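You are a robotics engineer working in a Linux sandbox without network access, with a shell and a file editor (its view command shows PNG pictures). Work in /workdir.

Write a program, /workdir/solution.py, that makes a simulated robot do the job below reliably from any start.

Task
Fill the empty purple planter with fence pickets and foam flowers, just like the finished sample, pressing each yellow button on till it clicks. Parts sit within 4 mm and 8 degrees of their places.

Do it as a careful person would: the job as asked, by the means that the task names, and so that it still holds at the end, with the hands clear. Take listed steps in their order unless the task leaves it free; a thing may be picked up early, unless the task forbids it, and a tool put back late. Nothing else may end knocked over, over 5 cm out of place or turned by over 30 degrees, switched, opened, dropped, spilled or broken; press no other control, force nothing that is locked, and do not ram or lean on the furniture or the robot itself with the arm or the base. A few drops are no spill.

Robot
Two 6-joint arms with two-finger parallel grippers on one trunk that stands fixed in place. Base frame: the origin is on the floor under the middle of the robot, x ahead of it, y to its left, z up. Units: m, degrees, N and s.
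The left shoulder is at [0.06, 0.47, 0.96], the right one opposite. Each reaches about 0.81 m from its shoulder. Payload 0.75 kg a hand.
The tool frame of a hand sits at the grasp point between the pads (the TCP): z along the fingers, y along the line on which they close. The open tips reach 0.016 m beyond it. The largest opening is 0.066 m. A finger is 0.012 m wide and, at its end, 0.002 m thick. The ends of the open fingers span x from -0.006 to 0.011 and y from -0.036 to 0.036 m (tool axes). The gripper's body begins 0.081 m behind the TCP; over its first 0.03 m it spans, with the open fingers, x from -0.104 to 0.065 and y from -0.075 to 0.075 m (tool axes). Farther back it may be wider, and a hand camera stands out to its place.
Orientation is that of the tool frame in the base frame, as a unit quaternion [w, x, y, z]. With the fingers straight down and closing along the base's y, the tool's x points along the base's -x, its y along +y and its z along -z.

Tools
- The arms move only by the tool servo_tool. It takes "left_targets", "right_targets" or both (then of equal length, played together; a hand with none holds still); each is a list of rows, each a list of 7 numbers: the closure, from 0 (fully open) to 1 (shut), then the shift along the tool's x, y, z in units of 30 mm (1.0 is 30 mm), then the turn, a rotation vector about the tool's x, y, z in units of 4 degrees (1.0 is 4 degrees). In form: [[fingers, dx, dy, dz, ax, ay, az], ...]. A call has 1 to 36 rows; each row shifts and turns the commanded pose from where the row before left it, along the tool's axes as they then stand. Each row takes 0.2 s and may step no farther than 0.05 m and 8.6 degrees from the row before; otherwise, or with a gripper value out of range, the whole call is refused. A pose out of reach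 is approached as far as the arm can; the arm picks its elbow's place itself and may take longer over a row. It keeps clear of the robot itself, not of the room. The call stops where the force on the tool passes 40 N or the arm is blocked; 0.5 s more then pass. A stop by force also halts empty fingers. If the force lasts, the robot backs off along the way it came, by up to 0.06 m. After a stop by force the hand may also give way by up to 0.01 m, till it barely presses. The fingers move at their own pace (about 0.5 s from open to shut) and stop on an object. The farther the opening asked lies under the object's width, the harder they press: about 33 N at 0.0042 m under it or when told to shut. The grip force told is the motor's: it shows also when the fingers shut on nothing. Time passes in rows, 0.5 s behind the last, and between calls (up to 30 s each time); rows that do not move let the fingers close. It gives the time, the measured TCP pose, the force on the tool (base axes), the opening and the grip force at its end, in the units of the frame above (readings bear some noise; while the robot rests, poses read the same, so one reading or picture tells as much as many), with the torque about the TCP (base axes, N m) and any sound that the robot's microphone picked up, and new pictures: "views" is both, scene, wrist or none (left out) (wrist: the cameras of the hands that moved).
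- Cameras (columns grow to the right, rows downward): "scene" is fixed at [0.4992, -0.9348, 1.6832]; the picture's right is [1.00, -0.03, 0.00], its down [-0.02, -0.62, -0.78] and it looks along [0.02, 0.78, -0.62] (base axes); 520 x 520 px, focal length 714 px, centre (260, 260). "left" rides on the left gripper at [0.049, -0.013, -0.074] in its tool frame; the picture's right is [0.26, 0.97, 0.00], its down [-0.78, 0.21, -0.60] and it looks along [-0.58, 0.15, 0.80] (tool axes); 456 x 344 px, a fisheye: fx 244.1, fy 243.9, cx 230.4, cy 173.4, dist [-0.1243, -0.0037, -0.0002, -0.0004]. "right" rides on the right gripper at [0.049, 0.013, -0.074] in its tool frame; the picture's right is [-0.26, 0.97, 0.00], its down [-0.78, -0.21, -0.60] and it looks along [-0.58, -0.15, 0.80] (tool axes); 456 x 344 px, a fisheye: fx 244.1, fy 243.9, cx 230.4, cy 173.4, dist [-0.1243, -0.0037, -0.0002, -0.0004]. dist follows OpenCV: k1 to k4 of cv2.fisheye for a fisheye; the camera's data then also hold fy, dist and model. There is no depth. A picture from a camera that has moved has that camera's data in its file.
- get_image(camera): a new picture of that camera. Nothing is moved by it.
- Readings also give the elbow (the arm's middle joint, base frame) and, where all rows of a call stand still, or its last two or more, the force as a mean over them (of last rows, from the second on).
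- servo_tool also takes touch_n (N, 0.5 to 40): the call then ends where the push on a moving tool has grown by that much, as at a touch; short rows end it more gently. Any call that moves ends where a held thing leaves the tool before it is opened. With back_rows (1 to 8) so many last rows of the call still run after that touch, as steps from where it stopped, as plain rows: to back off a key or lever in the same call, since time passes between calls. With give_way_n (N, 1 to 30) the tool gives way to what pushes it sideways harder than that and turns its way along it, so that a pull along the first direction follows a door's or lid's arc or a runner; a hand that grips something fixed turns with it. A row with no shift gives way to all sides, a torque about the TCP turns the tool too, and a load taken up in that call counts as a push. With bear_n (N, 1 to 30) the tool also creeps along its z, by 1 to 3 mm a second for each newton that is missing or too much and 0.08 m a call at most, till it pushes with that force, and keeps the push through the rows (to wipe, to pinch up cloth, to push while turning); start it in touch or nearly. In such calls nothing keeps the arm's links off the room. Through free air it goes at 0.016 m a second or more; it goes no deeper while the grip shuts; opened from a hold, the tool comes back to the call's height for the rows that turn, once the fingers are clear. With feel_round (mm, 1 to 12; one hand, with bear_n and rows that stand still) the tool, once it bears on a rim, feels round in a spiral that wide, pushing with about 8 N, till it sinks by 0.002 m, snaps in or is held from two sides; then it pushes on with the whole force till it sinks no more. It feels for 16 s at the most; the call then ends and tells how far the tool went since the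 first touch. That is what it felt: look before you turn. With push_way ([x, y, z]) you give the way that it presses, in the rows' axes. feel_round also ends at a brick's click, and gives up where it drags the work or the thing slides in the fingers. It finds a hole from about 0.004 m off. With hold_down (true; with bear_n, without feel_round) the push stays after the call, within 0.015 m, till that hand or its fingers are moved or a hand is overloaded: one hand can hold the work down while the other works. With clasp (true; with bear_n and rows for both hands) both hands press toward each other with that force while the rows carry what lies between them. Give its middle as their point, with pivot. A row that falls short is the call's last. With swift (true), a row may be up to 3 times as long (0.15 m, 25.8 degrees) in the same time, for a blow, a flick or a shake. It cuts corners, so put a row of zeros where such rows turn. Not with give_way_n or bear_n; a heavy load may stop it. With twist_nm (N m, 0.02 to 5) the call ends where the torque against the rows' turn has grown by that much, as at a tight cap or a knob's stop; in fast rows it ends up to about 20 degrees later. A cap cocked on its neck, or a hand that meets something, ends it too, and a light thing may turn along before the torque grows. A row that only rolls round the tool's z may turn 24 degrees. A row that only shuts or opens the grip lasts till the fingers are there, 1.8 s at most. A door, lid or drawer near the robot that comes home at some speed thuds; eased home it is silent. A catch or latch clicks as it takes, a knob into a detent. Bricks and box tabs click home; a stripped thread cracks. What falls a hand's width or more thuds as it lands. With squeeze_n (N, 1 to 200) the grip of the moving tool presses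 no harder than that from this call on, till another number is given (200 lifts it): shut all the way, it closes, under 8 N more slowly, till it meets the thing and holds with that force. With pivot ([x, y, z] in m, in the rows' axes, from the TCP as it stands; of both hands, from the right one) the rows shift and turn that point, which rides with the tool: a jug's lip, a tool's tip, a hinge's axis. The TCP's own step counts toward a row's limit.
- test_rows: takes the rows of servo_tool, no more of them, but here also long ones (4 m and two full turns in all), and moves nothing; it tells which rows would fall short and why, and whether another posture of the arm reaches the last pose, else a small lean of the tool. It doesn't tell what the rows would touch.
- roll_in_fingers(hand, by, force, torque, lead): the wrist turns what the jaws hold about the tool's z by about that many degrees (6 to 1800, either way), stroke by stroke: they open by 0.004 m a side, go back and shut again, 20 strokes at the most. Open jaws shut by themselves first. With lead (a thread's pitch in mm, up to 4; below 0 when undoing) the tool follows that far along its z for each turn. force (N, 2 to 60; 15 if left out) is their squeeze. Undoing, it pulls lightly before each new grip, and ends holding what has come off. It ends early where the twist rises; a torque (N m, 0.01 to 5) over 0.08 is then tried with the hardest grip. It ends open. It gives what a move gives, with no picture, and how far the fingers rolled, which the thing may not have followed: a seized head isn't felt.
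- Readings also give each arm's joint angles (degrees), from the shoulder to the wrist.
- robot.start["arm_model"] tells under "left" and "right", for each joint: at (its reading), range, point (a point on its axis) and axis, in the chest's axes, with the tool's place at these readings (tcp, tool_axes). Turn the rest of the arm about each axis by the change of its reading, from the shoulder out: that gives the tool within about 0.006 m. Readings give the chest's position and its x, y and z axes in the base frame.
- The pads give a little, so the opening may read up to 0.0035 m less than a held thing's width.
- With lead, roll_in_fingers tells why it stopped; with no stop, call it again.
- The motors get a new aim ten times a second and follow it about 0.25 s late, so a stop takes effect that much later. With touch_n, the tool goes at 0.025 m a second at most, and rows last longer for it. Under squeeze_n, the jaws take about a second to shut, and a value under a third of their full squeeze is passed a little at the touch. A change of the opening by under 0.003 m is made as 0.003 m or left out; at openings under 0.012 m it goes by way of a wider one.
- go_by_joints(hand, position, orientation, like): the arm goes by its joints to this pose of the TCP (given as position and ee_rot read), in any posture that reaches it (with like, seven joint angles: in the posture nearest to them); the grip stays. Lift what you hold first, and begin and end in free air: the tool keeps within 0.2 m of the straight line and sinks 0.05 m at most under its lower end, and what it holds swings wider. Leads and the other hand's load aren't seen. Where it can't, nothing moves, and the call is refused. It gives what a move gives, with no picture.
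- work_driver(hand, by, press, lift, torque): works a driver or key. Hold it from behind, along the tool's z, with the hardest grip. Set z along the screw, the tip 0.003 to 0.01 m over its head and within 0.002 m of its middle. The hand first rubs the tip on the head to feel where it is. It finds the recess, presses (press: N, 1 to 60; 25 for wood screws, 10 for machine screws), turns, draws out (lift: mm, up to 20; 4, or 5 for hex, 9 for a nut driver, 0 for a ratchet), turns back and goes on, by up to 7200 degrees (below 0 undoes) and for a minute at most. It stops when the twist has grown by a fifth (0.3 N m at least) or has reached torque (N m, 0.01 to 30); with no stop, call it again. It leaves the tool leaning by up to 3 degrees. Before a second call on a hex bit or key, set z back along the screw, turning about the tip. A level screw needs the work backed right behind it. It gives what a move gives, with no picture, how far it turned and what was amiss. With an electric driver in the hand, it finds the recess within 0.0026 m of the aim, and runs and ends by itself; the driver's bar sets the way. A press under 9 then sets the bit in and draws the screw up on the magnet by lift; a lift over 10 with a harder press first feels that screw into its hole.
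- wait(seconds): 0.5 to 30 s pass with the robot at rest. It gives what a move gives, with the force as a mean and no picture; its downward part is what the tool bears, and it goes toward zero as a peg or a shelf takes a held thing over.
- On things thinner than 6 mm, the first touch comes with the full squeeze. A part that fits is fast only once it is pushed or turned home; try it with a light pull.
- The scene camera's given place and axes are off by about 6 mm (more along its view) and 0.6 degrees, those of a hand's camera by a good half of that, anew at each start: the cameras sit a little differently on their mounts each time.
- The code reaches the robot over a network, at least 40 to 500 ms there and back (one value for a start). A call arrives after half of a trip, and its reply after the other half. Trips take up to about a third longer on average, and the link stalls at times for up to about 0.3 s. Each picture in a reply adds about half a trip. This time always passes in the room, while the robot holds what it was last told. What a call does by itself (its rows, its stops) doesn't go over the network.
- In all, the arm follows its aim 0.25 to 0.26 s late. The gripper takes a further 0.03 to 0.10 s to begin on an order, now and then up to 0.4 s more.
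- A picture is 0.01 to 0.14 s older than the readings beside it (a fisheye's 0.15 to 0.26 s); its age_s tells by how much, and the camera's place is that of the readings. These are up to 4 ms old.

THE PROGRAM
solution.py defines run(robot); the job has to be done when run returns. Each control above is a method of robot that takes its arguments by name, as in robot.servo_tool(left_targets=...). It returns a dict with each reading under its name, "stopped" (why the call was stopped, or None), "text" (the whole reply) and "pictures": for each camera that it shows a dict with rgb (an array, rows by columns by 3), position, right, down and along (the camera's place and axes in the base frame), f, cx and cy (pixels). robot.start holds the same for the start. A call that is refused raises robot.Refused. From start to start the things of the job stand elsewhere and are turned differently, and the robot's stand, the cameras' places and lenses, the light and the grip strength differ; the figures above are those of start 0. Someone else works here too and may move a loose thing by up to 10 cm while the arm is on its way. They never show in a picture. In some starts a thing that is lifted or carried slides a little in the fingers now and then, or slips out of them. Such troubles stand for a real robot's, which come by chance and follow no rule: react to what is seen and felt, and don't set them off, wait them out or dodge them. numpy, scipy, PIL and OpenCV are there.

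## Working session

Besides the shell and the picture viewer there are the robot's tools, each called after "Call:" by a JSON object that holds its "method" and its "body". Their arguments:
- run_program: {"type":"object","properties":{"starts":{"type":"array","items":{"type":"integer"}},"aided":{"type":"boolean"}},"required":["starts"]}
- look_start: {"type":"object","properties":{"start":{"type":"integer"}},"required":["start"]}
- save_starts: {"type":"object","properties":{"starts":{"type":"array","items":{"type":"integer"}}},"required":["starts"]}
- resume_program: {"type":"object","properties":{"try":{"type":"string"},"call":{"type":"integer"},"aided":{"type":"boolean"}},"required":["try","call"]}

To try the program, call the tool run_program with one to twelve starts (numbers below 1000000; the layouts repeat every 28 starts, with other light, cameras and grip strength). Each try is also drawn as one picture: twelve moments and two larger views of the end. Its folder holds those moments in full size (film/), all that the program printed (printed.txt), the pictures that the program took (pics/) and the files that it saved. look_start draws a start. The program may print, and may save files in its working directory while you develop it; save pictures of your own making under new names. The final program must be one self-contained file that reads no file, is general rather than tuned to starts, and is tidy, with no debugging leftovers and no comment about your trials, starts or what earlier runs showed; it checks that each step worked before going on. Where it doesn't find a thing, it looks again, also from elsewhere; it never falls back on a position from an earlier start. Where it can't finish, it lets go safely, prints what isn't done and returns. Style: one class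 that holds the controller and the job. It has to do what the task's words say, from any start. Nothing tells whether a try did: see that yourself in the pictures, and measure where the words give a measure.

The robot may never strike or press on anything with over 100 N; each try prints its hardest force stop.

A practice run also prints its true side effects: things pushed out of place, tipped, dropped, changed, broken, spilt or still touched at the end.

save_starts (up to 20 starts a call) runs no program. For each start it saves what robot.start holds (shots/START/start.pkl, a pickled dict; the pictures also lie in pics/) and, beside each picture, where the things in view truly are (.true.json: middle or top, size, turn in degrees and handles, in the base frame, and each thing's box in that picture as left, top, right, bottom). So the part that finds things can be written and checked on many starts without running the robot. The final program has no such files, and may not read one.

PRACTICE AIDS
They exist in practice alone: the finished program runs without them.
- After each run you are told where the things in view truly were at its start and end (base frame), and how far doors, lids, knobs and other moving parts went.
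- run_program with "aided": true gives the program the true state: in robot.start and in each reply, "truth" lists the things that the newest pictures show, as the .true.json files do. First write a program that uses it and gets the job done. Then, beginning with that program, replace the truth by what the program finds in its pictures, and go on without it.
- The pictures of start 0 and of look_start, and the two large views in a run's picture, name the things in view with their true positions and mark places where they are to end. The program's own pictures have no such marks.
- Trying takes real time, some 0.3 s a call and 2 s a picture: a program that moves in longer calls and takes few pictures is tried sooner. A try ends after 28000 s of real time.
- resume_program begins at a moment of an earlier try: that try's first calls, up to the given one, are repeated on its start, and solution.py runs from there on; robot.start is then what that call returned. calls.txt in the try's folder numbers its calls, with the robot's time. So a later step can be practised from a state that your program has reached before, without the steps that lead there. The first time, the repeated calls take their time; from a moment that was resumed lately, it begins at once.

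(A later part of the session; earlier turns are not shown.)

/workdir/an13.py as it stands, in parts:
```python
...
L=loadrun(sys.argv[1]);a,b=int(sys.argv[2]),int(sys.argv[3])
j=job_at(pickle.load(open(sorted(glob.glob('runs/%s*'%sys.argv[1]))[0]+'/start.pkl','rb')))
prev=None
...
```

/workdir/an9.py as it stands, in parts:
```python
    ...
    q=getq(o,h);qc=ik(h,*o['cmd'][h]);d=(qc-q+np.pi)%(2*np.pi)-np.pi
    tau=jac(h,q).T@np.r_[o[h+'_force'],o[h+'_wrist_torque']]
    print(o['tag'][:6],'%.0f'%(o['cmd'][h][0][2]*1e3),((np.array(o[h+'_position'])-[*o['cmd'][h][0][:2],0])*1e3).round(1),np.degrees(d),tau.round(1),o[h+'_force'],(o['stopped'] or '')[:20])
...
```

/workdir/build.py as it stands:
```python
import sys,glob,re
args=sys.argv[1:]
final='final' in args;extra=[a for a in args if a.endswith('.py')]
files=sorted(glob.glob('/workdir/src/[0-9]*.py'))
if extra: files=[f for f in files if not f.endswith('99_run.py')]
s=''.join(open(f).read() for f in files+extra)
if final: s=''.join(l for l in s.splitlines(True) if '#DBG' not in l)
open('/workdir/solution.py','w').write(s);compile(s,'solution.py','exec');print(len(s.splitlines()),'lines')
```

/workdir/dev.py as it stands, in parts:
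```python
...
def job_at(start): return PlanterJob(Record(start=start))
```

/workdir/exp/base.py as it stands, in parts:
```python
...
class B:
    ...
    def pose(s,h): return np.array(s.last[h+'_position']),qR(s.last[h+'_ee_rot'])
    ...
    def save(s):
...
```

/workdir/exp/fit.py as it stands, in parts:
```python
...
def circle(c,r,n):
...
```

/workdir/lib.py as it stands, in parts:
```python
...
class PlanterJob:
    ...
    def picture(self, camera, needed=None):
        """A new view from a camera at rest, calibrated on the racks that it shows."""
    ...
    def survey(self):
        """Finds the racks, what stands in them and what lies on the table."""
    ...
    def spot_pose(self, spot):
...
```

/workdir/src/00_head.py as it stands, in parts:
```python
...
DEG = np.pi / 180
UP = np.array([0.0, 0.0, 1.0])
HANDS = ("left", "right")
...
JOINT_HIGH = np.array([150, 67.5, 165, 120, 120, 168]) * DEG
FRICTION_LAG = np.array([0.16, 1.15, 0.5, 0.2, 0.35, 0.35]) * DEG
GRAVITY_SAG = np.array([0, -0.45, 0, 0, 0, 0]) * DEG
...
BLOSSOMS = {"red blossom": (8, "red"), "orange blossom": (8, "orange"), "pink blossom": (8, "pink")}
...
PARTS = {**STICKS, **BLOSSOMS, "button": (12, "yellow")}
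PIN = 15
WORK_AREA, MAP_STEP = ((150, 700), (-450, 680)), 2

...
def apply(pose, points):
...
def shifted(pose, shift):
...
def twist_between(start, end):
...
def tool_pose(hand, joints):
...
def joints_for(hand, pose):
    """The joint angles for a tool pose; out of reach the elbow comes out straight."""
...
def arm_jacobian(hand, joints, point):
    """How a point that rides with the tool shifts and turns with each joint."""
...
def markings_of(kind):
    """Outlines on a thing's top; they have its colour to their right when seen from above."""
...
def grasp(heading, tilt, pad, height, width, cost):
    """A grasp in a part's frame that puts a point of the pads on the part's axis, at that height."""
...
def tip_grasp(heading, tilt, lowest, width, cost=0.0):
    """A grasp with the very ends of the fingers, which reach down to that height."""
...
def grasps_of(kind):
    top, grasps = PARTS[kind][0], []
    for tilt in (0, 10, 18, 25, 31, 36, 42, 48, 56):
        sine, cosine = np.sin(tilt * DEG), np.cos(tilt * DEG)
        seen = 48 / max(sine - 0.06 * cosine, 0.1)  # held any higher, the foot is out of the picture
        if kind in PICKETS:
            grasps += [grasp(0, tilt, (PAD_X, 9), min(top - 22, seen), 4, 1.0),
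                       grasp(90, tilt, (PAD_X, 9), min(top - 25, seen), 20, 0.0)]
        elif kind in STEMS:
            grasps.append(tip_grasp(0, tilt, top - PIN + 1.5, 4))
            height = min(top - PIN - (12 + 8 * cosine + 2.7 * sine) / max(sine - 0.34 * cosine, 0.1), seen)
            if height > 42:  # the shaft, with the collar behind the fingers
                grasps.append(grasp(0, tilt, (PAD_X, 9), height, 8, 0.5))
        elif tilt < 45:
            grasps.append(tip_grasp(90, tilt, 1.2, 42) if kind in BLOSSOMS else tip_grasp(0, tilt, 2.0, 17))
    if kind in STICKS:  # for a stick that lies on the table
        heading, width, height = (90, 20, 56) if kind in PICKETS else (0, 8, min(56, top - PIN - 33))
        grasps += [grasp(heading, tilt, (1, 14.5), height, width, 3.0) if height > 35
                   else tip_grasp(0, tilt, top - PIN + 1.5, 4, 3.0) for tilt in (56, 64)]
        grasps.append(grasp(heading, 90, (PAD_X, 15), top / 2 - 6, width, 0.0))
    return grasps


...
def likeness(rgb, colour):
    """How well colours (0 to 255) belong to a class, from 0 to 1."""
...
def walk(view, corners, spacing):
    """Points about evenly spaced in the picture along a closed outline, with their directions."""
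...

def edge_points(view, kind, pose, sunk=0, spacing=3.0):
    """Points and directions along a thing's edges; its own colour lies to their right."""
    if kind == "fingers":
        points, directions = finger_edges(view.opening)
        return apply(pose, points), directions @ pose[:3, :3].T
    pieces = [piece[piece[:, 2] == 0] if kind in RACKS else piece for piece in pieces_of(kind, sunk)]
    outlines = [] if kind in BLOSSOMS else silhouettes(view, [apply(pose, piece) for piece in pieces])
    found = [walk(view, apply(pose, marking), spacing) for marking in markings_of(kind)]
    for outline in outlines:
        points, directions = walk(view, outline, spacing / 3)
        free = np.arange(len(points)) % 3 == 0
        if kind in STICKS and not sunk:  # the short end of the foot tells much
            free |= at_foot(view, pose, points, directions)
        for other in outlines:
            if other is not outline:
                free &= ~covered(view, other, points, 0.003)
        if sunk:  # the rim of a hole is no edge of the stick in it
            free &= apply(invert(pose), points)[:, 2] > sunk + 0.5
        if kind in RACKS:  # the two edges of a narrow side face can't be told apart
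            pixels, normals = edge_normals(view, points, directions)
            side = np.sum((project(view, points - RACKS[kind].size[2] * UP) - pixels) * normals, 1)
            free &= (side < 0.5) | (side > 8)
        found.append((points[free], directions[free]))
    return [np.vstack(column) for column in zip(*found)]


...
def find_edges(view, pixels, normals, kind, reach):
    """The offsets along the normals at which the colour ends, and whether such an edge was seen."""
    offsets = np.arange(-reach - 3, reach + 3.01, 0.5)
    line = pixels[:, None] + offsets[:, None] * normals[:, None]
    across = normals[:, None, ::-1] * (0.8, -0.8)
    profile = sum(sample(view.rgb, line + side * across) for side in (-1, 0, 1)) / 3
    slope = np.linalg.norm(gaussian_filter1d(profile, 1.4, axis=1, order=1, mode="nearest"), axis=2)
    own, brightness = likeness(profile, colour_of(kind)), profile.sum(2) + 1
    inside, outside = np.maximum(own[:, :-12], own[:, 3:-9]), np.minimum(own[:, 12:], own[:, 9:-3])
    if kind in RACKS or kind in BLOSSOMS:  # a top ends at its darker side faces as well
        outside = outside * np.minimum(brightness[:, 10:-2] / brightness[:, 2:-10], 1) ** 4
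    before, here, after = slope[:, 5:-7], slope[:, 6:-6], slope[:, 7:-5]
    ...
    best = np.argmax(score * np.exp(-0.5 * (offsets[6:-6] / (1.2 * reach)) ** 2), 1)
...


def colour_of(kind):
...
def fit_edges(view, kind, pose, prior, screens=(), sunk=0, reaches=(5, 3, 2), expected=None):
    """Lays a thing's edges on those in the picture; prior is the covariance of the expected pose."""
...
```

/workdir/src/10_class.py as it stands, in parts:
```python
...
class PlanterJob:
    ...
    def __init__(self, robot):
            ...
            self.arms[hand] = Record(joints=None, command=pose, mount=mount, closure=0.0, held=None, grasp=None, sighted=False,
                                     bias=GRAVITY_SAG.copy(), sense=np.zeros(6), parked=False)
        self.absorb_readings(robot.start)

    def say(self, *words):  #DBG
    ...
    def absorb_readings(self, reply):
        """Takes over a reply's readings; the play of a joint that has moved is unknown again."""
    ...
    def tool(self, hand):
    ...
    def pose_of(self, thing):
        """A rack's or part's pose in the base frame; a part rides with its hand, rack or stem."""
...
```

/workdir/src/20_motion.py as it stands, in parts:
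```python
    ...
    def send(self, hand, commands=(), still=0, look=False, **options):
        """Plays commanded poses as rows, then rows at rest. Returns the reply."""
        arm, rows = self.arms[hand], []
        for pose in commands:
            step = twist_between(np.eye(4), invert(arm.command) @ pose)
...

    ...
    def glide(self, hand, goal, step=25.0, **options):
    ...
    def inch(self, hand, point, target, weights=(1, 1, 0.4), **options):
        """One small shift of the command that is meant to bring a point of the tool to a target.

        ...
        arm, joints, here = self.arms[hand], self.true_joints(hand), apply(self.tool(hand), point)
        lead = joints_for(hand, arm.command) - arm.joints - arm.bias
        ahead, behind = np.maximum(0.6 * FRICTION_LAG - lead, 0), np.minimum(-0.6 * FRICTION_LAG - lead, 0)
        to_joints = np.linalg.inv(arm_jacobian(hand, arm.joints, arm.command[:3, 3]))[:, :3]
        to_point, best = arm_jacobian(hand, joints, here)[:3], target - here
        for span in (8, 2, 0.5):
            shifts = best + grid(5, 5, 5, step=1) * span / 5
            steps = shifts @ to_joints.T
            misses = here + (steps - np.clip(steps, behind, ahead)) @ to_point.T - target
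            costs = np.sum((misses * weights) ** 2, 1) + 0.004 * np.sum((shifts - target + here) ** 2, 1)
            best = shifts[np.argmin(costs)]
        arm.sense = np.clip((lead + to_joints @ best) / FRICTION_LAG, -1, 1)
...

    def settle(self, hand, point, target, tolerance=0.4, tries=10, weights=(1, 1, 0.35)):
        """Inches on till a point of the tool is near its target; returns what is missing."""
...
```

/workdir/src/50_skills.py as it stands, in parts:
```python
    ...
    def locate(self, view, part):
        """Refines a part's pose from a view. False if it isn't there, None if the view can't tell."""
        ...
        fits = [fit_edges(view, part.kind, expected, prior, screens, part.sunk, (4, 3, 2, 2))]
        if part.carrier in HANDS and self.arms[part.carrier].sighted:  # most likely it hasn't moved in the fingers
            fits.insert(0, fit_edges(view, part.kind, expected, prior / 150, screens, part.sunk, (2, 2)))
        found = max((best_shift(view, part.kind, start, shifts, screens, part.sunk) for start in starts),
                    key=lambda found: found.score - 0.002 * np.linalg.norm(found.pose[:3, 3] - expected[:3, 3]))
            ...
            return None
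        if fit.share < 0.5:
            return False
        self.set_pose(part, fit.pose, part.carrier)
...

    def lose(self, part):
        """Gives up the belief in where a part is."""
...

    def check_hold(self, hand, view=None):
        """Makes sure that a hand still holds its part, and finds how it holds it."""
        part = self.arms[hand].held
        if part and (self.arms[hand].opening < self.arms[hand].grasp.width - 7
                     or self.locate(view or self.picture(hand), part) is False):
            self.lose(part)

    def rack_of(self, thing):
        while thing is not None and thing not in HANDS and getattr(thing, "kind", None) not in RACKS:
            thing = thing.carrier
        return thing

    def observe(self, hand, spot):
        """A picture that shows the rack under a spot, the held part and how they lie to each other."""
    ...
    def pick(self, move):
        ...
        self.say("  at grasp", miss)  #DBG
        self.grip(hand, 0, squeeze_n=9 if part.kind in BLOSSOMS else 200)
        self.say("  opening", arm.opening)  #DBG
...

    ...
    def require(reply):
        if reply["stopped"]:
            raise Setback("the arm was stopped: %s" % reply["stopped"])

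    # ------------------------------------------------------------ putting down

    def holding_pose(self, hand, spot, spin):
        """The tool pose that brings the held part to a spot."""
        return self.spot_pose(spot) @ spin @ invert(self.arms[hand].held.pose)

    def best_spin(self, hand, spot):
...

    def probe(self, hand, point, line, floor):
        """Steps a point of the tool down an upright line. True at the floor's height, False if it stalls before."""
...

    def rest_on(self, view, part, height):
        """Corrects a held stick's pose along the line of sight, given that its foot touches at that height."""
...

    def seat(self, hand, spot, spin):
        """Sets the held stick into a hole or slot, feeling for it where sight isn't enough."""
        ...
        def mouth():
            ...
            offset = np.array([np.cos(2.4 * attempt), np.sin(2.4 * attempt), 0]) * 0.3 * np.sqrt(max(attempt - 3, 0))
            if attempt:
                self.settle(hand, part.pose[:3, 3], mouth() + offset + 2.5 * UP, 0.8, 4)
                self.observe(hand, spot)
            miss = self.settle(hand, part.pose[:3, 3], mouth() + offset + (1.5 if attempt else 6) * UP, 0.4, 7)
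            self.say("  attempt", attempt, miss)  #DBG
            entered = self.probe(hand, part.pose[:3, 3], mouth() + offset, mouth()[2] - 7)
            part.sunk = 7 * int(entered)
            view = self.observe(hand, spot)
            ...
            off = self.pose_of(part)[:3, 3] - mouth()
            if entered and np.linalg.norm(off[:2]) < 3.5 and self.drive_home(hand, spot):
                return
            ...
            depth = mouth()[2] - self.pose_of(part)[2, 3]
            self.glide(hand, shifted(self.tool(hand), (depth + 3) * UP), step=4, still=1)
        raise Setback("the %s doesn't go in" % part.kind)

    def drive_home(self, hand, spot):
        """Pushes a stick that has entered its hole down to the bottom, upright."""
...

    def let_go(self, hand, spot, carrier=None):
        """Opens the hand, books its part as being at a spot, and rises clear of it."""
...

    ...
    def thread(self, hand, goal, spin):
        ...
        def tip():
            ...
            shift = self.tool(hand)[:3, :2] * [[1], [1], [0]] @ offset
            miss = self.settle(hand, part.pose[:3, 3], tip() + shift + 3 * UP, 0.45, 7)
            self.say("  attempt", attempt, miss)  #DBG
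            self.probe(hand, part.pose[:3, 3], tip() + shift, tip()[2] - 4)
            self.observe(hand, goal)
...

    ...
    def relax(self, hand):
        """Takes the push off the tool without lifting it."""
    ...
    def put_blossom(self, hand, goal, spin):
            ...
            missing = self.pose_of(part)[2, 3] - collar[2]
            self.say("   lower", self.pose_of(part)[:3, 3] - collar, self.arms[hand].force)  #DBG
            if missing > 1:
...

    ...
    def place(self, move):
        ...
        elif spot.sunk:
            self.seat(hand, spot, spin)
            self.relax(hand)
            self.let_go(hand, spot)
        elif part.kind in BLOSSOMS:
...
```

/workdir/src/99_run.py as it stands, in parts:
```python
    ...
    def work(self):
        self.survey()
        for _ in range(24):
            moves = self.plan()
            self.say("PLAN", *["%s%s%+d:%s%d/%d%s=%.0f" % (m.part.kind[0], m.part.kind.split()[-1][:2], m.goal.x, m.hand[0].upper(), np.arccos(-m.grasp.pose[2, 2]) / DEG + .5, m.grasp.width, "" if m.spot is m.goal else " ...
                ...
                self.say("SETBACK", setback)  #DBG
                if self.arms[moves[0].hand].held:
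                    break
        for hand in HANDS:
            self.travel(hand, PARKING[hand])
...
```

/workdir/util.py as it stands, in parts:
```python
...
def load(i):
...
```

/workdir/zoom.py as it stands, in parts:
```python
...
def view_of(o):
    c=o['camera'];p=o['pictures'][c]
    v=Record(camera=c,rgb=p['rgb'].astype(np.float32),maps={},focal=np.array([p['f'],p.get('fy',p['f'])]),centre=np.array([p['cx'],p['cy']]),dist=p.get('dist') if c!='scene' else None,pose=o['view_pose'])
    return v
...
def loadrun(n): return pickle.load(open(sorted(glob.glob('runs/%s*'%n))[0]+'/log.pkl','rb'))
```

```bash
cd /workdir && cat > sm.py <<'EOF'
"""sm.py runprefix : compact summary of dbg.txt"""
import sys,glob,re
for d in sorted(sum([glob.glob('runs/%s*'%a) for a in sys.argv[1:]],[])):
    out=[];att=0;low=1
    try: lines=open(d+'/dbg.txt').read().split('\n')
    except Exception: print(d,'no dbg');continue
    for l in lines:
        w=l.split()
        if len(w)<2: continue
        if w[1]=='PLAN':
            if att: out[-1]+='#%d'%att
            att=0;out.append('%s:%s'%(w[0],w[2] if len(w)>2 else 'end'))
        elif w[1]=='attempt': att+=1
        elif w[1]=='SETBACK': out[-1]+=' [%s@%s]'%(' '.join(w[2:])[:60],w[0])
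        elif w[1]=='NOTE': out.append('{%s@%s}'%(' '.join(w[2:])[:60],w[0]))
        elif w[1]=='>>' and 'heard' in l: out[-1]+=' <%s>'%l.split('heard:')[1].strip()[:14].replace('a click','clk')
        elif w[1]=='>>' and 'stopped' in l: out[-1]+=' !%s@%s'%(l.split('stopped')[1][:40],w[0])
    if att: out[-1]+='#%d'%att
    print(d[5:],' '.join(out),lines[-2] if 'cpu' in lines[-2] else '')
    t=open(d+'/printed.txt').read().strip().split('\n')
    if t!=['']: print('   ',' | '.join(x.strip() for x in t[-4:])[:400])
EOF
cat > lg.sh <<'EOF'
#!/bin/bash
# lg.sh run t0 t1 [grep -v pattern]
awk -v a=$2 -v b=$3 '$1>=a && $1<=b' $(ls -d runs/$1* | head -1)/dbg.txt | grep -v "${4:- track }" | sed 's/  */ /g; s/\[ /[/g' | cut -c1-${5:-140}
EOF
chmod +x lg.sh; python3 sm.py 016; ./lg.sh 016 100 200 " track \|locate"
```

```text
016_start4 66:tpi-22:L31/4=15#5 171:spi-67:L48/4=22#3 248:tpi+22:R25/4=13 [the tall picket is not where it should be@279] 279:mst-55:R36/4=13 <thud>#1 328:pbl-55:L0/42=10 [the pink blossom is not where it should be@356] 356:pbl-55:L0/42=11 [the pink blossom is not where it should be@372] 372:pbl-55:L0/42=12 [the pink blossom is not where it should be@389] 389:pbl-55:L0/42=13 [the pink blossom is not where it should be@406] 406:pbl-55:L0/42=14 [the pink blossom is not where it should be@424] 424:pbl-55:L0/42=15 [the pink blossom is not where it should be@440] 440:pbl-55:L0/42=16 [the pink blossom is not where it should be@460] 460:pbl-55:L0/42=17 [the pink blossom is not where it should be@476] 476:pbl-55:L10/42=18 [the pink blossom is not where it should be@496] 496:pbl-55:L10/42=19 [the pink blossom is not where it should be@517] 517:pbl-55:L10/42=20 [the pink blossom is not where it should be@536] 536:pbl-55:L10/42=21 [the pink blossom is not where it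 should be@553] 553:pbl-55:L10/42=22 [the pink blossom is not where it should be@571] 571:pbl-55:L10/42=23 [the pink blossom is not where it should be@587] 587:pbl-55:L10/42=24 [the pink blossom is not where it should be@605] 605:pbl-55:L10/42=25 [the pink blossom is not where it should be@622] 622:pbl-55:L10/42=26 [the pink blossom is not where it should be@638] 638:pbl-55:L10/42=27 [the pink blossom is not where it should be@654] 654:pbl-55:L10/42=28 [the pink blossom is not where it should be@672] 672:pbl-55:L10/42=29 [the pink blossom is not where it should be@690] 698 cpu 44.9
100 spin 0 2.07
112 attempt 0 [0.13 -0.4 0.29]
113 probe [1.13 -0.32 6.67] [-1.2 0.9 4.3]
114 probe [2.18 -1.78 6.61] [4.1 -0.5 5.3]
114 contact [2.22 -1.81 6.72] [2.47 -5.53 0.06]
120 attempt 1 [-0.25 0.05 -0.17]
121 probe [-0.08 -0.17 -0.34] [13.5 -7.6 -0.2]
122 probe [-1.03 0.3 -3.58] [10.4 -7.5 1.5]
123 probe [1.62 -0.39 -2.3 ] [-11.9 7.2 0.3]
124 probe [3.2 -1.22 -2.51] [8.2 -4. 3.2]
124 contact [3.16 -1. -2.5 ] [3.02 0.43 0.01]
136 attempt 2 [0.12 0.11 0.01]
137 probe [-0.09 0.35 -0.74] [5.9 -3.1 4.8]
138 probe [1.28 -1.03 -0.51] [2.8 -0.6 5.8]
139 probe [1.31 -1.54 -1.29] [3.1 -1.4 6.6]
139 contact [1.09 -1.82 -1.26] [1.05 -1.15 0. ]
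147 attempt 3 [0.15 -0.04 -0.69]
148 probe [0.78 -0.34 -1.05] [12.2 -7.3 1.3]
149 probe [1.21 -0.91 -2.34] [10.2 -5.7 2. ]
149 probe [1.23 -1.18 -3.83] [10.7 -6. 5.6]
150 probe [1.12 -2.65 -4.05] [12.7 -8.2 8.2]
151 probe [0.48 -2.57 -4.04] [13.6 -10.4 6.3]
151 contact [0.62 -1.6 -3.93] [0.39 0.6 0.02]
158 attempt 4 [-0.06 -0.14 0.93]
158 probe [-0.44 0.15 -0.6 ] [12.7 -8.9 -1.1]
159 probe [0.09 -0.93 -2.31] [11. -7.6 0.6]
160 probe [0.12 -1. -4.32] [9.5 -7.2 1.6]
161 probe [0.1 -1.04 -6.54] [8.5 -6.7 3.7]
162 probe [0.1 -1.03 -8.5 ] [6.3 -5.3 5.6]
163 drive [1.28 -1.39 14.7 ] [-5.59 2.01 117.41] [2. -1.9 6.4]
164 drive [1.64 -1.6 9.89] [-5.04 1.66 112.62] [-1.1 -1.1 5.5]
165 drive [2.21 -2.14 5.22] [-4.27 1.23 107.96] [-1.1 -0.8 7.1]
166 drive [2.36 -2.6 1.08] [-3.69 0.88 103.85] [-5.2 2.9 6.8]
171 PLAN spi-67:L48/4=22 spi+67:R10/4=13 tpi+22:R25/4=13 mst-55:R36/4=13 pbl-55:L0/42=10 bbu-55:L0/17=10 sst+55:R10/4=10 rbl+55:L36/42=14 ts
188 at grasp [-0.32 -0.51 0.87]
190 opening 3.0
192 spin 0 4.04
198 spin 0 4.07
```

```bash
cd /workdir && cat > an14.py <<'EOF'
from zoom import *
rows=[]
for r in sys.argv[1:]:
    L=loadrun(r);j=job_at(pickle.load(open(sorted(glob.glob('runs/%s*'%r))[0]+'/start.pkl','rb')));prev=None
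    for n,o in enumerate(L):
        if 'view_pose' in o: continue
        j.absorb_readings(o);h=o['hand'];q=j.arms[h].joints.copy();c=joints_for(h,o['command'])
        if prev and prev[0]==h:
            tw=twist_between(prev[3],o['command'])
            if np.linalg.norm(tw[3:])<1e-6 and 0<np.linalg.norm(tw[:3])<12: rows.append(np.r_[(c-prev[2])/DEG,(q-prev[1])/DEG,(c-q)/DEG,np.linalg.norm(tw[:3]),h=='left'])
        prev=(h,q,c,o['command'].copy())
R=np.array(rows);print(len(R))
im=np.full((600,1500,3),255,np.uint8)
for k in range(6):
    x=R[:,12+k]+R[:,6+k];y=R[:,6+k];ox,oy=250+500*(k%3),150+300*(k//3);s=100 if k==1 else 160
    cv2.line(im,(ox-240,oy),(ox+240,oy),(200,200,200));cv2.line(im,(ox,oy-140),(ox,oy+140),(200,200,200))
    for t in (-2,-1.5,-1,-.5,.5,1,1.5): cv2.line(im,(int(ox+t*s),oy-4),(int(ox+t*s),oy+4),(0,0,0))
    cv2.putText(im,'q%d'%k,(ox-240,oy-120),0,.6,(0,0,0))
    for a,b,l,sz in zip(x,y,R[:,19],R[:,18]):
        if abs(a*s)<245 and abs(b*s)<145: cv2.circle(im,(int(ox+a*s),int(oy-b*s)),2,(0,0,255) if l else (255,0,0),-1 if sz<2 else 1)
cv2.imwrite('v/a.png',im)
EOF
python3 an14.py 015_start4 015_start1 016_start4
```

```text
398
```

View /workdir/v/a.png

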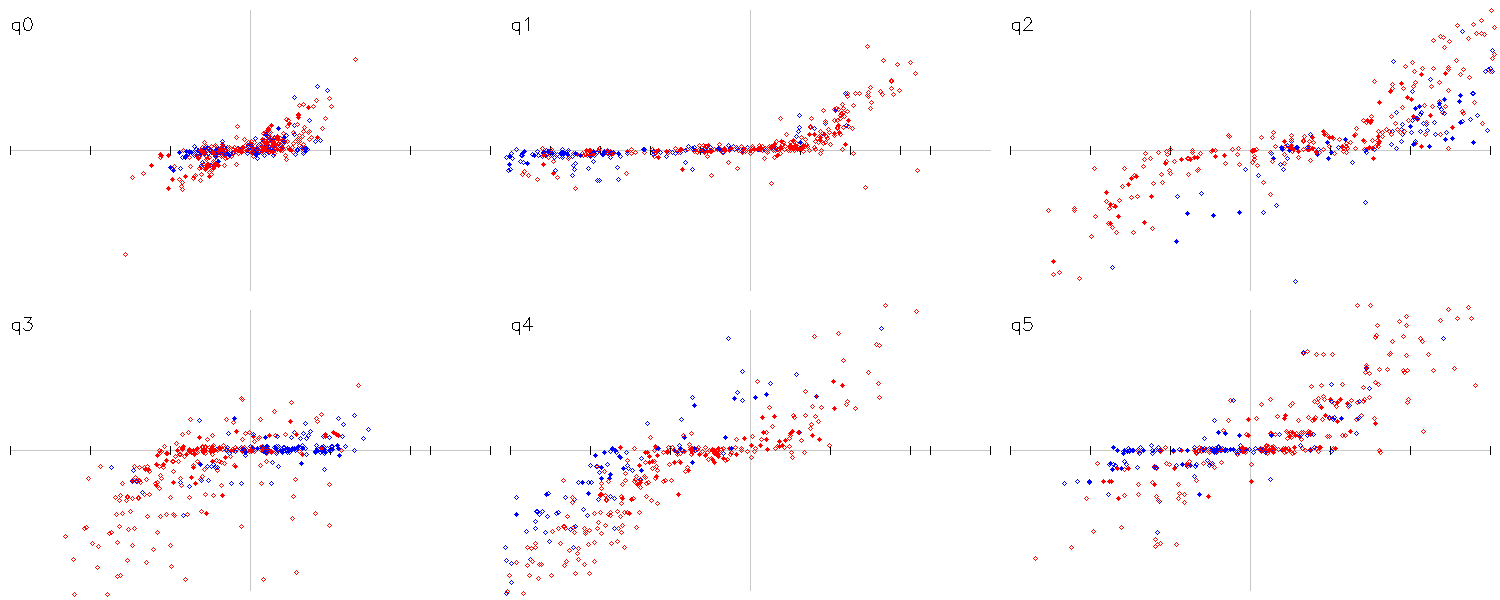

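```bash
cd /workdir && cat > an14.py <<'EOF'
from zoom import *
rows=[]
for r in sys.argv[1:]:
    L=loadrun(r);j=job_at(pickle.load(open(sorted(glob.glob('runs/%s*'%r))[0]+'/start.pkl','rb')));prev=None
    for n,o in enumerate(L):
        if 'view_pose' in o: continue
        j.absorb_readings(o);h=o['hand'];q=j.arms[h].joints.copy();c=joints_for(h,o['command'])
        J=arm_jacobian(h,q,tool_pose(h,q)[:3,3]);tau=-J.T@np.r_[np.array(o[h+'_force'])/1000,o[h+'_wrist_torque']]
        if prev and prev[0]==h:
            tw=twist_between(prev[3],o['command'])
            if np.linalg.norm(tw[3:])<1e-6 and 0<np.linalg.norm(tw[:3])<12: rows.append(np.r_[(c-prev[2])/DEG,(q-prev[1])/DEG,(c-q)/DEG,np.linalg.norm(tw[:3]),h=='left',prev[4],tau,q])
        prev=(h,q,c,o['command'].copy(),tau)
R=np.array(rows);print(len(R));np.save('v/R.npy',R)
im=np.full((600,1500,3),255,np.uint8)
for k in range(6):
    dl=R[:,k]-R[:,6+k];dt=R[:,26+k]-R[:,20+k];K=dl@dt/(dl@dl);print(k,'K %.2f'%K,'res %.3f deg'%(np.std(dt/K-dl)),'edges',[np.round(np.percentile(R[s*R[:,6+k]>.15,26+k]/K,[10,50,90]),2) for s in(-1,1) if (s*R[:,6+k]>.15).any()])
    x=R[:,20+k]/K+R[:,k];y=R[:,6+k];ox,oy=250+500*(k%3),150+300*(k//3);s=100 if k==1 else 160
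    cv2.line(im,(ox-240,oy),(ox+240,oy),(200,200,200));cv2.line(im,(ox,oy-140),(ox,oy+140),(200,200,200))
    for t in (-2,-1.5,-1,-.5,.5,1,1.5): cv2.line(im,(int(ox+t*s),oy-4),(int(ox+t*s),oy+4),(0,0,0))
    cv2.putText(im,'q%d'%k,(ox-240,oy-120),0,.6,(0,0,0))
    for a,b,l,sz in zip(x,y,R[:,19],R[:,18]):
        if abs(a*s)<245 and abs(b*s)<145: cv2.circle(im,(int(ox+a*s),int(oy-b*s)),2,(0,0,255) if l else (255,0,0),-1 if sz<2 else 1)
cv2.imwrite('v/a.png',im)
EOF
python3 an14.py 015_start4 015_start1 016_start4
```

```text
398
0 K 2.81 res 0.358 deg edges [array([-0.95, -0.06,  0.37]), array([-0.55,  0.14,  0.68])]
1 K -0.93 res 1.991 deg edges [array([-6.27, -1.68,  0.76]), array([-3.09, -1.68,  1.55])]
2 K 7.07 res 0.209 deg edges [array([-0.81, -0.7 , -0.48]), array([0.37, 0.64, 0.92])]
3 K -1.11 res 0.371 deg edges [array([-1.19, -0.5 ,  0.02]), array([-0.01,  0.24,  0.92])]
4 K -4.06 res 0.407 deg edges [array([-0.92, -0.55,  0.08]), array([0.19, 0.61, 0.89])]
5 K -0.03 res 1.413 deg edges [array([-1.63, -0.68,  0.5 ]), array([-0.13,  1.25,  2.7 ])]
```

```bash
cd /workdir && cat > an15.py <<'EOF'
from zoom import *
from scipy.optimize import minimize
S=[]
for r in sys.argv[1:]:
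    L=loadrun(r);j=job_at(pickle.load(open(sorted(glob.glob('runs/%s*'%r))[0]+'/start.pkl','rb')));prev=None
    for n,o in enumerate(L):
        if 'view_pose' in o: continue
        j.absorb_readings(o);h=o['hand'];q=j.arms[h].joints.copy();c=joints_for(h,o['command'])
        if prev and prev[0]==h:
            tw=twist_between(prev[3],o['command']);fine=np.linalg.norm(tw[3:])<1e-6 and 0<np.linalg.norm(tw[:3])<12
            J=arm_jacobian(h,q,tool_pose(h,q)[:3,3]-90*UP)[:3]*DEG
            S.append(((c-prev[2])/DEG,(q-prev[1])/DEG,(c-q)/DEG,fine,J,np.linalg.norm(tw[:3]),o['t']))
        prev=(h,q,c,o['command'].copy())
def run(p,online=True):
    w=p[:6];soft=abs(p[6]);gain=p[7];thr=abs(p[8]);g2=p[9];cen=np.array([0,-.7,0.05,0,-.1,-.1]);E=[];Q=[]
    sp=lambda x:soft*np.logaddexp(0,x/soft)
    for dc,dq,lead,fine,J,size,t in S:
        x=lead+dq-cen;pred=sp(x-w)-sp(-x-w)
        x0=x-dc;pred=pred-(sp(x0-w)-sp(-x0-w))*p[10]
        if fine: E.append(np.r_[J@(pred-dq),size,np.linalg.norm(J@dq)]);Q.append(pred-dq)
        if online:
            moved=np.clip(abs(dq)/thr-.5,0,1)
            cen=cen+gain*moved*(lead-np.sign(dq)*w-cen)
            cen=cen+g2*(np.clip(cen,lead-w,lead+w)-cen)
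    return np.array(E),np.array(Q)
def rep(p,o=True):
    E,Q=run(p,o);l=np.linalg.norm(E[:,:2],axis=1)
    print(np.round(p,2),'lat50/80',np.percentile(l,[50,80]),'z',np.percentile(abs(E[:,2]),[50,80]),'q',np.median(abs(Q),0))
    for a,b in((0,.5),(.5,1),(1,2),(2,9)): m=(E[:,4]>=a)&(E[:,4]<b);print('   moved',a,b,m.sum(),np.percentile(l[m],[50,80]),end='')
    print()
F=np.array([.16,1.15,.5,.2,.35,.35])
rep(np.r_[.6*F,.01,.8,.1,1,1],False);rep(np.r_[F,.05,.8,.1,1,0],False);p=np.r_[F,.05,.8,.1,1,0];rep(p)
f=lambda p:np.mean(np.sqrt(.2+np.sum(run(p)[0][:,:3]**2*[1,1,.2],1)))+.02*np.mean(abs(run(p)[1]))
r=minimize(f,p,method='Powell',options=dict(maxfev=700,xtol=.02,ftol=.002));rep(r.x)
EOF
python3 an15.py 015_start4 016_start4 015_start1
```

```text
[0.1  0.69 0.3  0.12 0.21 0.21 0.01 0.8  0.1  1.   1.  ] lat50/80 [1.1  1.98] z [1.11 2.52] q [0.05 0.09 0.14 0.05 0.09 0.08]
   moved 0 0.5 56 [1.11 1.77]   moved 0.5 1 58 [0.99 1.67]   moved 1 2 123 [1.22 2.28]   moved 2 9 161 [1.09 2.18]
[0.16 1.15 0.5  0.2  0.35 0.35 0.05 0.8  0.1  1.   0.  ] lat50/80 [1.12 1.87] z [0.94 2.46] q [0.04 0.04 0.16 0.12 0.13 0.08]
   moved 0 0.5 56 [0.89 2.4 ]   moved 0.5 1 58 [0.87 2.88]   moved 1 2 123 [1.04 1.75]   moved 2 9 161 [1.19 1.82]
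[0.16 1.15 0.5  0.2  0.35 0.35 0.05 0.8  0.1  1.   0.  ] lat50/80 [0.68 1.27] z [0.51 1.23] q [0.03 0.04 0.07 0.03 0.06 0.04]
   moved 0 0.5 56 [0.49 0.76]   moved 0.5 1 58 [0.53 1.12]   moved 1 2 123 [0.75 1.2 ]   moved 2 9 161 [0.8  1.41]
[0.25 1.25 0.53 0.21 0.29 0.24 0.1  0.57 0.17 0.95 0.42] lat50/80 [0.62 1.11] z [0.49 1.12] q [0.03 0.04 0.07 0.04 0.06 0.05]
   moved 0 0.5 56 [0.41 0.85]   moved 0.5 1 58 [0.49 1.05]   moved 1 2 123 [0.67 1.04]   moved 2 9 161 [0.72 1.23]
```

```bash
cd /workdir && ./lg.sh 016 255 285 "xxx" 150| tail -12; ./lg.sh 016 340 357 " track " 150; python3 - <<'EOF'
from zoom import *
L=loadrun('016');print([(n,round(o['t'])) for n,o in enumerate(L) if 'view_pose' in o and (265<o['t']<281 or 345<o['t']<357)])
EOF
```

```text
274 locate 214 tall picket held 0.88/81/0.7 *0.87/87/0.8 [-1.25 0.4 4.62 -0.8 0.16 0.22]
274 spin 1 1.63
279 track 216 right planter True 0.9 168 1.82 [-1.49 -0.54 -0.65 0.06 0.26 0.13]
279 track 216 right holder None 1.0 19 [0. 0. 0. 0. 0. 0.]
279 track 216 right sample None 0.0 0 [0. 0. 0. 0. 0. 0.]
279 locate 216 tall picket held *0.49/93/1.0 0.48/94/1.0 0.50/94/1.0 [-0.11 0.05 -0.03 0.03 0.06 -0.04]
279 LOST tall picket
279 SETBACK the tall picket is not where it should be
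279 PLAN mst-55:R36/4=13 pbl-55:L0/42=10 bbu-55:L0/17=10 sst+55:R10/4=10 rbl+55:L36/42=14 tst+0:R25/4=11 bbu+55:R10/17=10 spi+67:R18/20=11 obl+0:L0/42
281 >> heard: thud
285 track 219 right holder True 1.0 102 1.46 [-0.74 0.47 -0.94 0.08 -0.14 0.19]
285 locate 219 medium stem *0.75/40/0.0 0.75/40/0.0 [0.04 0.05 -0.06 0.37 0.05 0.17]
342 locate 260 pink blossom *1.00/57/0.0 1.00/57/0.0 [2.29 0.9 0.79 -0.07 -0.06 1.45]
345 locate 262 pink blossom *0.92/117/0.0 0.92/117/0.0 [-0.17 0.01 -0.42 -0.19 0.31 0.24]
348 locate 265 pink blossom *0.73/132/0.0 0.73/132/0.0 [0. 0.08 -0.06 0.25 0.4 0.05]
352 at grasp [0.64 0.21 -0.17]
354 opening 36.3
356 locate 272 pink blossom held *0.28/100/0.0 0.29/101/0.0 [0.08 0.01 -1.51 0.39 1.9 2.63]
356 LOST pink blossom
356 SETBACK the pink blossom is not where it should be
356 PLAN pbl-55:L0/42=11 bbu-55:L0/17=10 sst+55:R10/4=10 rbl+55:L36/42=14 tst+0:R25/4=11 bbu+55:R10/17=10 spi+67:R18/20=11 obl+0:L0/42=12 bbu+0:L18/17
[(207, 267), (214, 274), (216, 279), (262, 345), (265, 348), (272, 356)]
```

```bash
cd /workdir && python3 show.py 016 0 999 i=214,216,265,272 c=4 o=2 s=2 crop=140,0,330,230
```

```text
4
```

View /workdir/v/a.png

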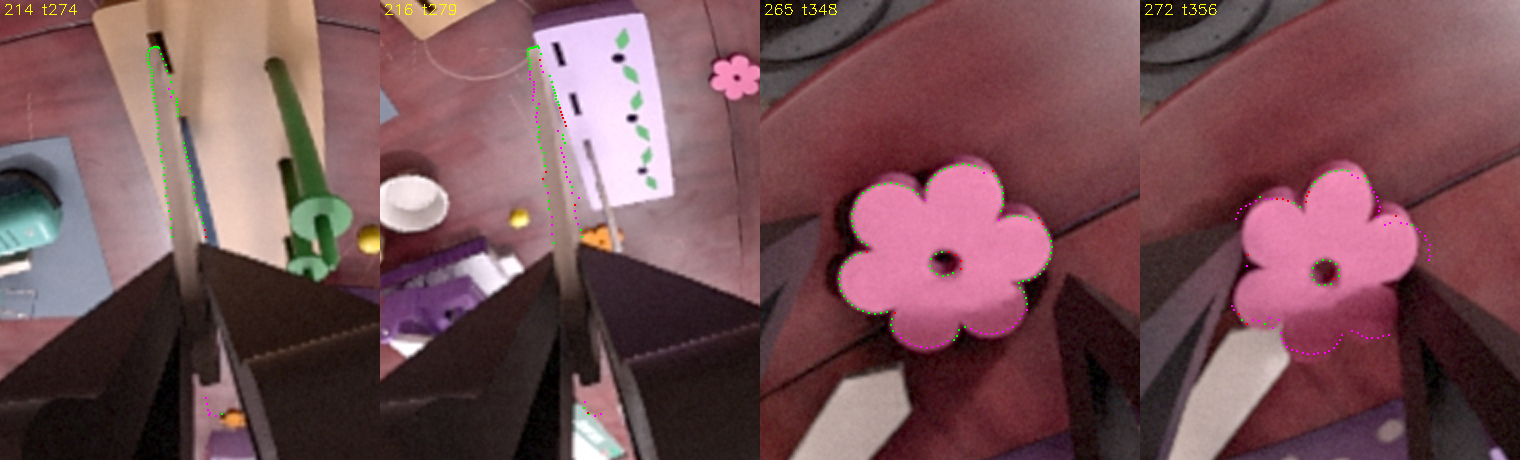

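```bash
cd /workdir
python3 - <<'EOF'
p='/workdir/src/00_head.py';s=open(p).read()
s=s.replace("FRICTION_LAG = np.array([0.16, 1.15, 0.5, 0.2, 0.35, 0.35]) * DEG","FRICTION_LAG = np.array([0.18, 1.17, 0.5, 0.2, 0.3, 0.28]) * DEG")
s=s.replace('''def edge_points(view, kind, pose, sunk=0, spacing=3.0):
    """Points and directions along a thing's edges; its own colour lies to their right."""
''','''def edge_points(view, kind, pose, sunk=0, spacing=3.0):
    """Points and directions along a thing's edges; its own colour lies to their right.

    A stick may be sunk into a rack by some millimetres, a blossom between the fingers that squash it."""
''')
s=s.replace('''    found = [walk(view, apply(pose, marking), spacing) for marking in markings_of(kind)]
''','''    scale = (1 - sunk / BLOSSOM_WIDTH * (kind in BLOSSOMS), 1, 1)
    found = [walk(view, apply(pose, marking * scale), spacing) for marking in markings_of(kind)]
''')
s=s.replace("PIN = 15\n","PIN, BLOSSOM_WIDTH = 15, 42\n").replace("tip_grasp(90, tilt, 1.2, 42)","tip_grasp(90, tilt, 1.2, BLOSSOM_WIDTH)")
s=s.replace('''    own, brightness = likeness(profile, colour_of(kind)), profile.sum(2) + 1
''','''    gain = np.clip(175 / (profile.max((1, 2), keepdims=True) + 1), 1, 2 if kind in PARTS else 1)  # for shadows
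    own, brightness = likeness(profile * gain, colour_of(kind)), profile.sum(2) + 1
''')
open(p,'w').write(s)

p='/workdir/src/10_class.py';s=open(p).read()
s=s.replace("bias=GRAVITY_SAG.copy(), sense","bias=GRAVITY_SAG, middle=GRAVITY_SAG, sense")
open(p,'w').write(s)

p='/workdir/src/20_motion.py';s=open(p).read()
s=s.replace('''        arm, rows = self.arms[hand], []
''','''        arm, rows, before = self.arms[hand], [], self.arms[hand].joints
''')
s=s.replace('''            if reply["stopped"]:
                break
        return reply
''','''            if reply["stopped"]:
                break
        # A joint that has moved trails its command by its friction, which tells the middle of its dead band.
        lead, moves = joints_for(hand, arm.command) - arm.joints, arm.joints - before
        trust = 0.75 * np.clip(abs(moves) / (0.13 * DEG) - 0.5, 0, 1) * (not reply["stopped"])
        arm.middle = arm.middle + trust * (lead - np.sign(moves) * FRICTION_LAG - arm.middle)
        arm.middle = np.clip(arm.middle, lead - FRICTION_LAG, lead + FRICTION_LAG)
        return reply
''')
s=s.replace('''        lead = joints_for(hand, arm.command) - arm.joints - arm.bias
        ahead, behind = np.maximum(0.6 * FRICTION_LAG - lead, 0), np.minimum(-0.6 * FRICTION_LAG - lead, 0)
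''','''        lead = joints_for(hand, arm.command) - arm.joints - arm.middle
        ahead, behind = np.maximum(FRICTION_LAG - lead, 0), np.minimum(-FRICTION_LAG - lead, 0)
''')
s=s.replace('''        for span in (8, 2, 0.5):''','''        for span in (10, 2.5, 0.6):''')
s=s.replace('''            misses = here + (steps - np.clip(steps, behind, ahead)) @ to_point.T - target
            costs = np.sum((misses * weights) ** 2, 1) + 0.004 * np.sum((shifts - target + here) ** 2, 1)
''','''            turns = steps - np.clip(steps, behind, ahead)
            misses = here + turns @ to_point.T - target
            doubts = np.minimum(abs(turns), 0.1 * DEG) ** 2 @ np.sum(to_point[:2] ** 2, 0)
            costs = np.sum((misses * weights) ** 2, 1) + 0.3 * doubts + 0.002 * np.sum(shifts ** 2, 1)
''')
open(p,'w').write(s)

p='/workdir/src/50_skills.py';s=open(p).read()
s=s.replace('''        if part.carrier in HANDS and self.arms[part.carrier].sighted:  # most likely it hasn't moved in the fingers
            fits.insert(0, fit_edges(view, part.kind, expected, prior / 150, screens, part.sunk, (2, 2)))
''','''        if part.carrier in HANDS:  # most likely it hasn't moved in the fingers
            tightness = 150 if self.arms[part.carrier].sighted else 7
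            fits.insert(0, fit_edges(view, part.kind, expected, prior / tightness, screens, part.sunk, (3, 2, 2)))
''')
s=s.replace("if fit.share < 0.5:\n            return False","if fit.share < (0.35 if part.carrier in HANDS else 0.5):\n            return False")
i=s.index('    def check_hold');k=s.index('    def rack_of')
s=s[:i]+'''    def check_hold(self, hand, view=None):
        """Makes sure that a hand still holds its part, and finds how it holds it."""
        arm = self.arms[hand]
        if arm.held is None:
            return
        if arm.held.kind in BLOSSOMS:
            arm.held.sunk = int(np.clip(BLOSSOM_WIDTH - arm.opening, 0, 12))
        seen = self.locate(view or self.picture(hand), arm.held)
        if arm.opening < 1.5 and (not seen or arm.grasp.width > 5):
            self.lose(arm.held)

'''+s[k:]
s=s.replace("squeeze_n=9 if","squeeze_n=6 if")
i=s.index('    def probe');k=s.index('    def rest_on')
s=s[:i]+'''    def probe(self, hand, point, mouth, depth, leeway):
        """Steps a point of the tool down through a mouth. True at that depth, False if it stalls before.

        Just above the mouth it goes on only once it is within the leeway."""
        owed, patience = 0.0, 10
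        for _ in range(40):
            here = apply(self.tool(hand), point)
            height, off = here[2] - mouth[2], np.linalg.norm((here - mouth)[:2])
            if height < -depth or owed > 4:
                break
            if patience and owed < 2 and -1 < height < 3 and off > leeway * (1 if height > 0.4 else 1.6):
                patience -= 1
                self.require(self.inch(hand, point, mouth + 1.2 * UP, (1, 1, 0.5)))
            else:
                step = 1.6 if -2 < height < 3 else 2.5
                self.require(self.inch(hand, point, np.array([*(mouth if height > -2 else here)[:2], here[2] - step]), (1, 1, 0.7)))
                gained = here[2] - apply(self.tool(hand), point)[2]
                owed = max(step - gained, 0) + owed * (gained < step / 2)
            self.say("   probe", apply(self.tool(hand), point) - mouth, "%.1f" % owed, self.arms[hand].force[2])  #DBG
        return apply(self.tool(hand), point)[2] < mouth[2] - depth

'''+s[k:]
s=s.replace('''            if attempt:
                self.settle(hand, part.pose[:3, 3], mouth() + offset + 2.5 * UP, 0.8, 4)
                self.observe(hand, spot)
            miss = self.settle(hand, part.pose[:3, 3], mouth() + offset + (1.5 if attempt else 6) * UP, 0.4, 7)
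            self.say("  attempt", attempt, miss)  #DBG
            entered = self.probe(hand, part.pose[:3, 3], mouth() + offset, mouth()[2] - 7)
''','''            miss = self.settle(hand, part.pose[:3, 3], mouth() + offset + (2.5 if attempt else 6) * UP, 0.8, 4)
            self.observe(hand, spot)
            self.say("  attempt", attempt, miss)  #DBG
            entered = self.probe(hand, part.pose[:3, 3], mouth() + offset, 7, 0.42)
''')
s=s.replace("self.drive_home(hand, spot):","self.drive_home(hand, spot, spin):")
s=s.replace('''            self.glide(hand, shifted(self.tool(hand), (depth + 3) * UP), step=4, still=1)
''','''            if entered:
                self.glide(hand, shifted(self.tool(hand), (depth + 4) * UP), step=4, still=1)
            else:
                self.inch(hand, part.pose[:3, 3], self.pose_of(part)[:3, 3] + 2.5 * UP, (0.7, 0.7, 1))
''')
i=s.index('    def drive_home');k=s.index('    def let_go')
s=s[:i]+'''    def drive_home(self, hand, spot, spin):
        """Lowers a stick that has entered its hole to the bottom, upright."""
        part, bottom = self.arms[hand].held, self.spot_pose(spot)
        beside = (self.pose_of(part)[:3, 3] - bottom[:3, 3]) * (1, 1, 0)
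        for height in (spot.sunk - 13, 1.5):
            self.glide(hand, shifted(self.holding_pose(hand, spot, spin), 0.5 * beside + height * UP), step=3, still=1)
            missing = self.pose_of(part)[2, 3] - bottom[2, 3]
            self.say("   drive", twist_between(bottom @ spin, self.pose_of(part)) * np.r_[1, 1, 1, [1 / DEG] * 3], self.arms[hand].force)  #DBG
            if missing > height + 4:
                break
        return missing < spot.sunk - 11

'''+s[k:]
s=s.replace("self.probe(hand, part.pose[:3, 3], tip() + shift, tip()[2] - 4)","self.probe(hand, part.pose[:3, 3], tip() + shift, 4, 0.6)")
s=s.replace("tip() + shift + 3 * UP, 0.45, 7)","tip() + shift + 4 * UP, 0.8, 4)")
s=s.replace('''            self.seat(hand, spot, spin)
            self.relax(hand)
''','''            self.seat(hand, spot, spin)
''')
s=s.replace('''            self.say("   lower"''','''            self.say("   lower"''')
open(p,'w').write(s)
p='/workdir/src/99_run.py';s=open(p).read()
s=s.replace('''                if self.arms[moves[0].hand].held:
                    break
''','''                setbacks += 1
                if self.arms[moves[0].hand].held or setbacks > 4:
                    break
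''').replace("        self.survey()\n","        self.survey()\n        setbacks = 0\n")
open(p,'w').write(s)
EOF
python3 build.py
```

```text
1805 lines
```

Call:
{"method": "run_program", "body": {"starts": [4], "aided": true}}

```text
start 4: the program ran to its end; ended at 800 s after 778 calls; force stops 0; side effects: fb stem is still touched; picture: runs/017_start4/film.png
truly, at the start (base frame, m): doll planter middle [0.386, 0.08, 0.778], turned -95.0 degrees; short fence picket middle [0.481, -0.157, 0.816], turned -83.0 degrees; tall fence picket middle [0.485, -0.202, 0.828], turned -83.0 degrees; tall fence picket middle [0.469, -0.068, 0.828], turned -83.0 degrees; short fence picket middle [0.475, -0.113, 0.816], turned -83.0 degrees; medium flower stem middle [0.439, -0.14, 0.81], turned -83.0 degrees; foam blossom middle [0.281, 0.08, 0.764], turned 162.0 degrees; tall flower stem middle [0.446, -0.194, 0.823], turned -83.0 degrees; foam blossom middle [0.438, 0.245, 0.764], turned 155.0 degrees; short flower stem middle [0.433, -0.085, 0.799], turned -83.0 degrees; foam blossom middle [0.239, 0.204, 0.764], turned 71.0 degrees; flower button middle [0.311, -0.043, 0.766], turned -44.0 degrees; flower button middle [0.499, 0.181, 0.766], turned 103.0 degrees; flower button middle [0.371, -0.066, 0.766], turned 89.0 degrees; stick holder middle [0.461, -0.137, 0.771], turned -83.0 degrees; sample planter middle [0.437, 0.4, 0.829], turned -97.0 degrees
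truly, at the end (base frame, m): doll planter middle [0.386, 0.08, 0.778], turned -95.0 degrees; short fence picket middle [0.404, 0.011, 0.822], turned 85.0 degrees; tall fence picket middle [0.41, 0.056, 0.834], turned -95.0 degrees; tall fence picket middle [0.414, 0.101, 0.834], turned -95.0 degrees; short fence picket middle [0.417, 0.146, 0.822], turned -95.0 degrees; medium flower stem middle [0.311, -0.539, 1.044], turned -93.0 degrees; foam blossom middle [0.281, 0.08, 0.764], turned 162.0 degrees; tall flower stem middle [0.445, -0.194, 0.823], turned -81.0 degrees; foam blossom middle [0.438, 0.245, 0.764], turned 155.0 degrees; short flower stem middle [0.428, -0.085, 0.799], turned -82.0 degrees; foam blossom middle [0.239, 0.204, 0.764], turned 71.0 degrees; flower button middle [0.311, -0.043, 0.766], turned -44.0 degrees; flower button middle [0.499, 0.181, 0.766], turned 103.0 degrees; flower button middle [0.371, -0.066, 0.766], turned 89.0 degrees; sample planter middle [0.437, 0.4, 0.829], turned -97.0 degrees; foam strip middle [0.583, 0.52, 0.761], turned -95.0 degrees
truly, parts that move: glue gun trigger slides from 0 (shut) to 10 (open) mm: -0 at the start, -0 to -0 on the way, -0 at the end; punch lever turns from 0 (shut) to 20 (open) degrees: -0 at the start, -0 to -0 on the way, -0 at the end; punch ram slides from 0 (shut) to 22 (open) mm: 22 at the start, 22 to 22 on the way, 22 at the end; punch catch drawer slides from 0 (shut) to 62 (open) mm: 0 at the start, 0 to 0 on the way, 0 at the end; glue gun switch slides from 0 (shut) to 9 (open) mm: 0 at the start, 0 to 0 on the way, 0 at the end
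```

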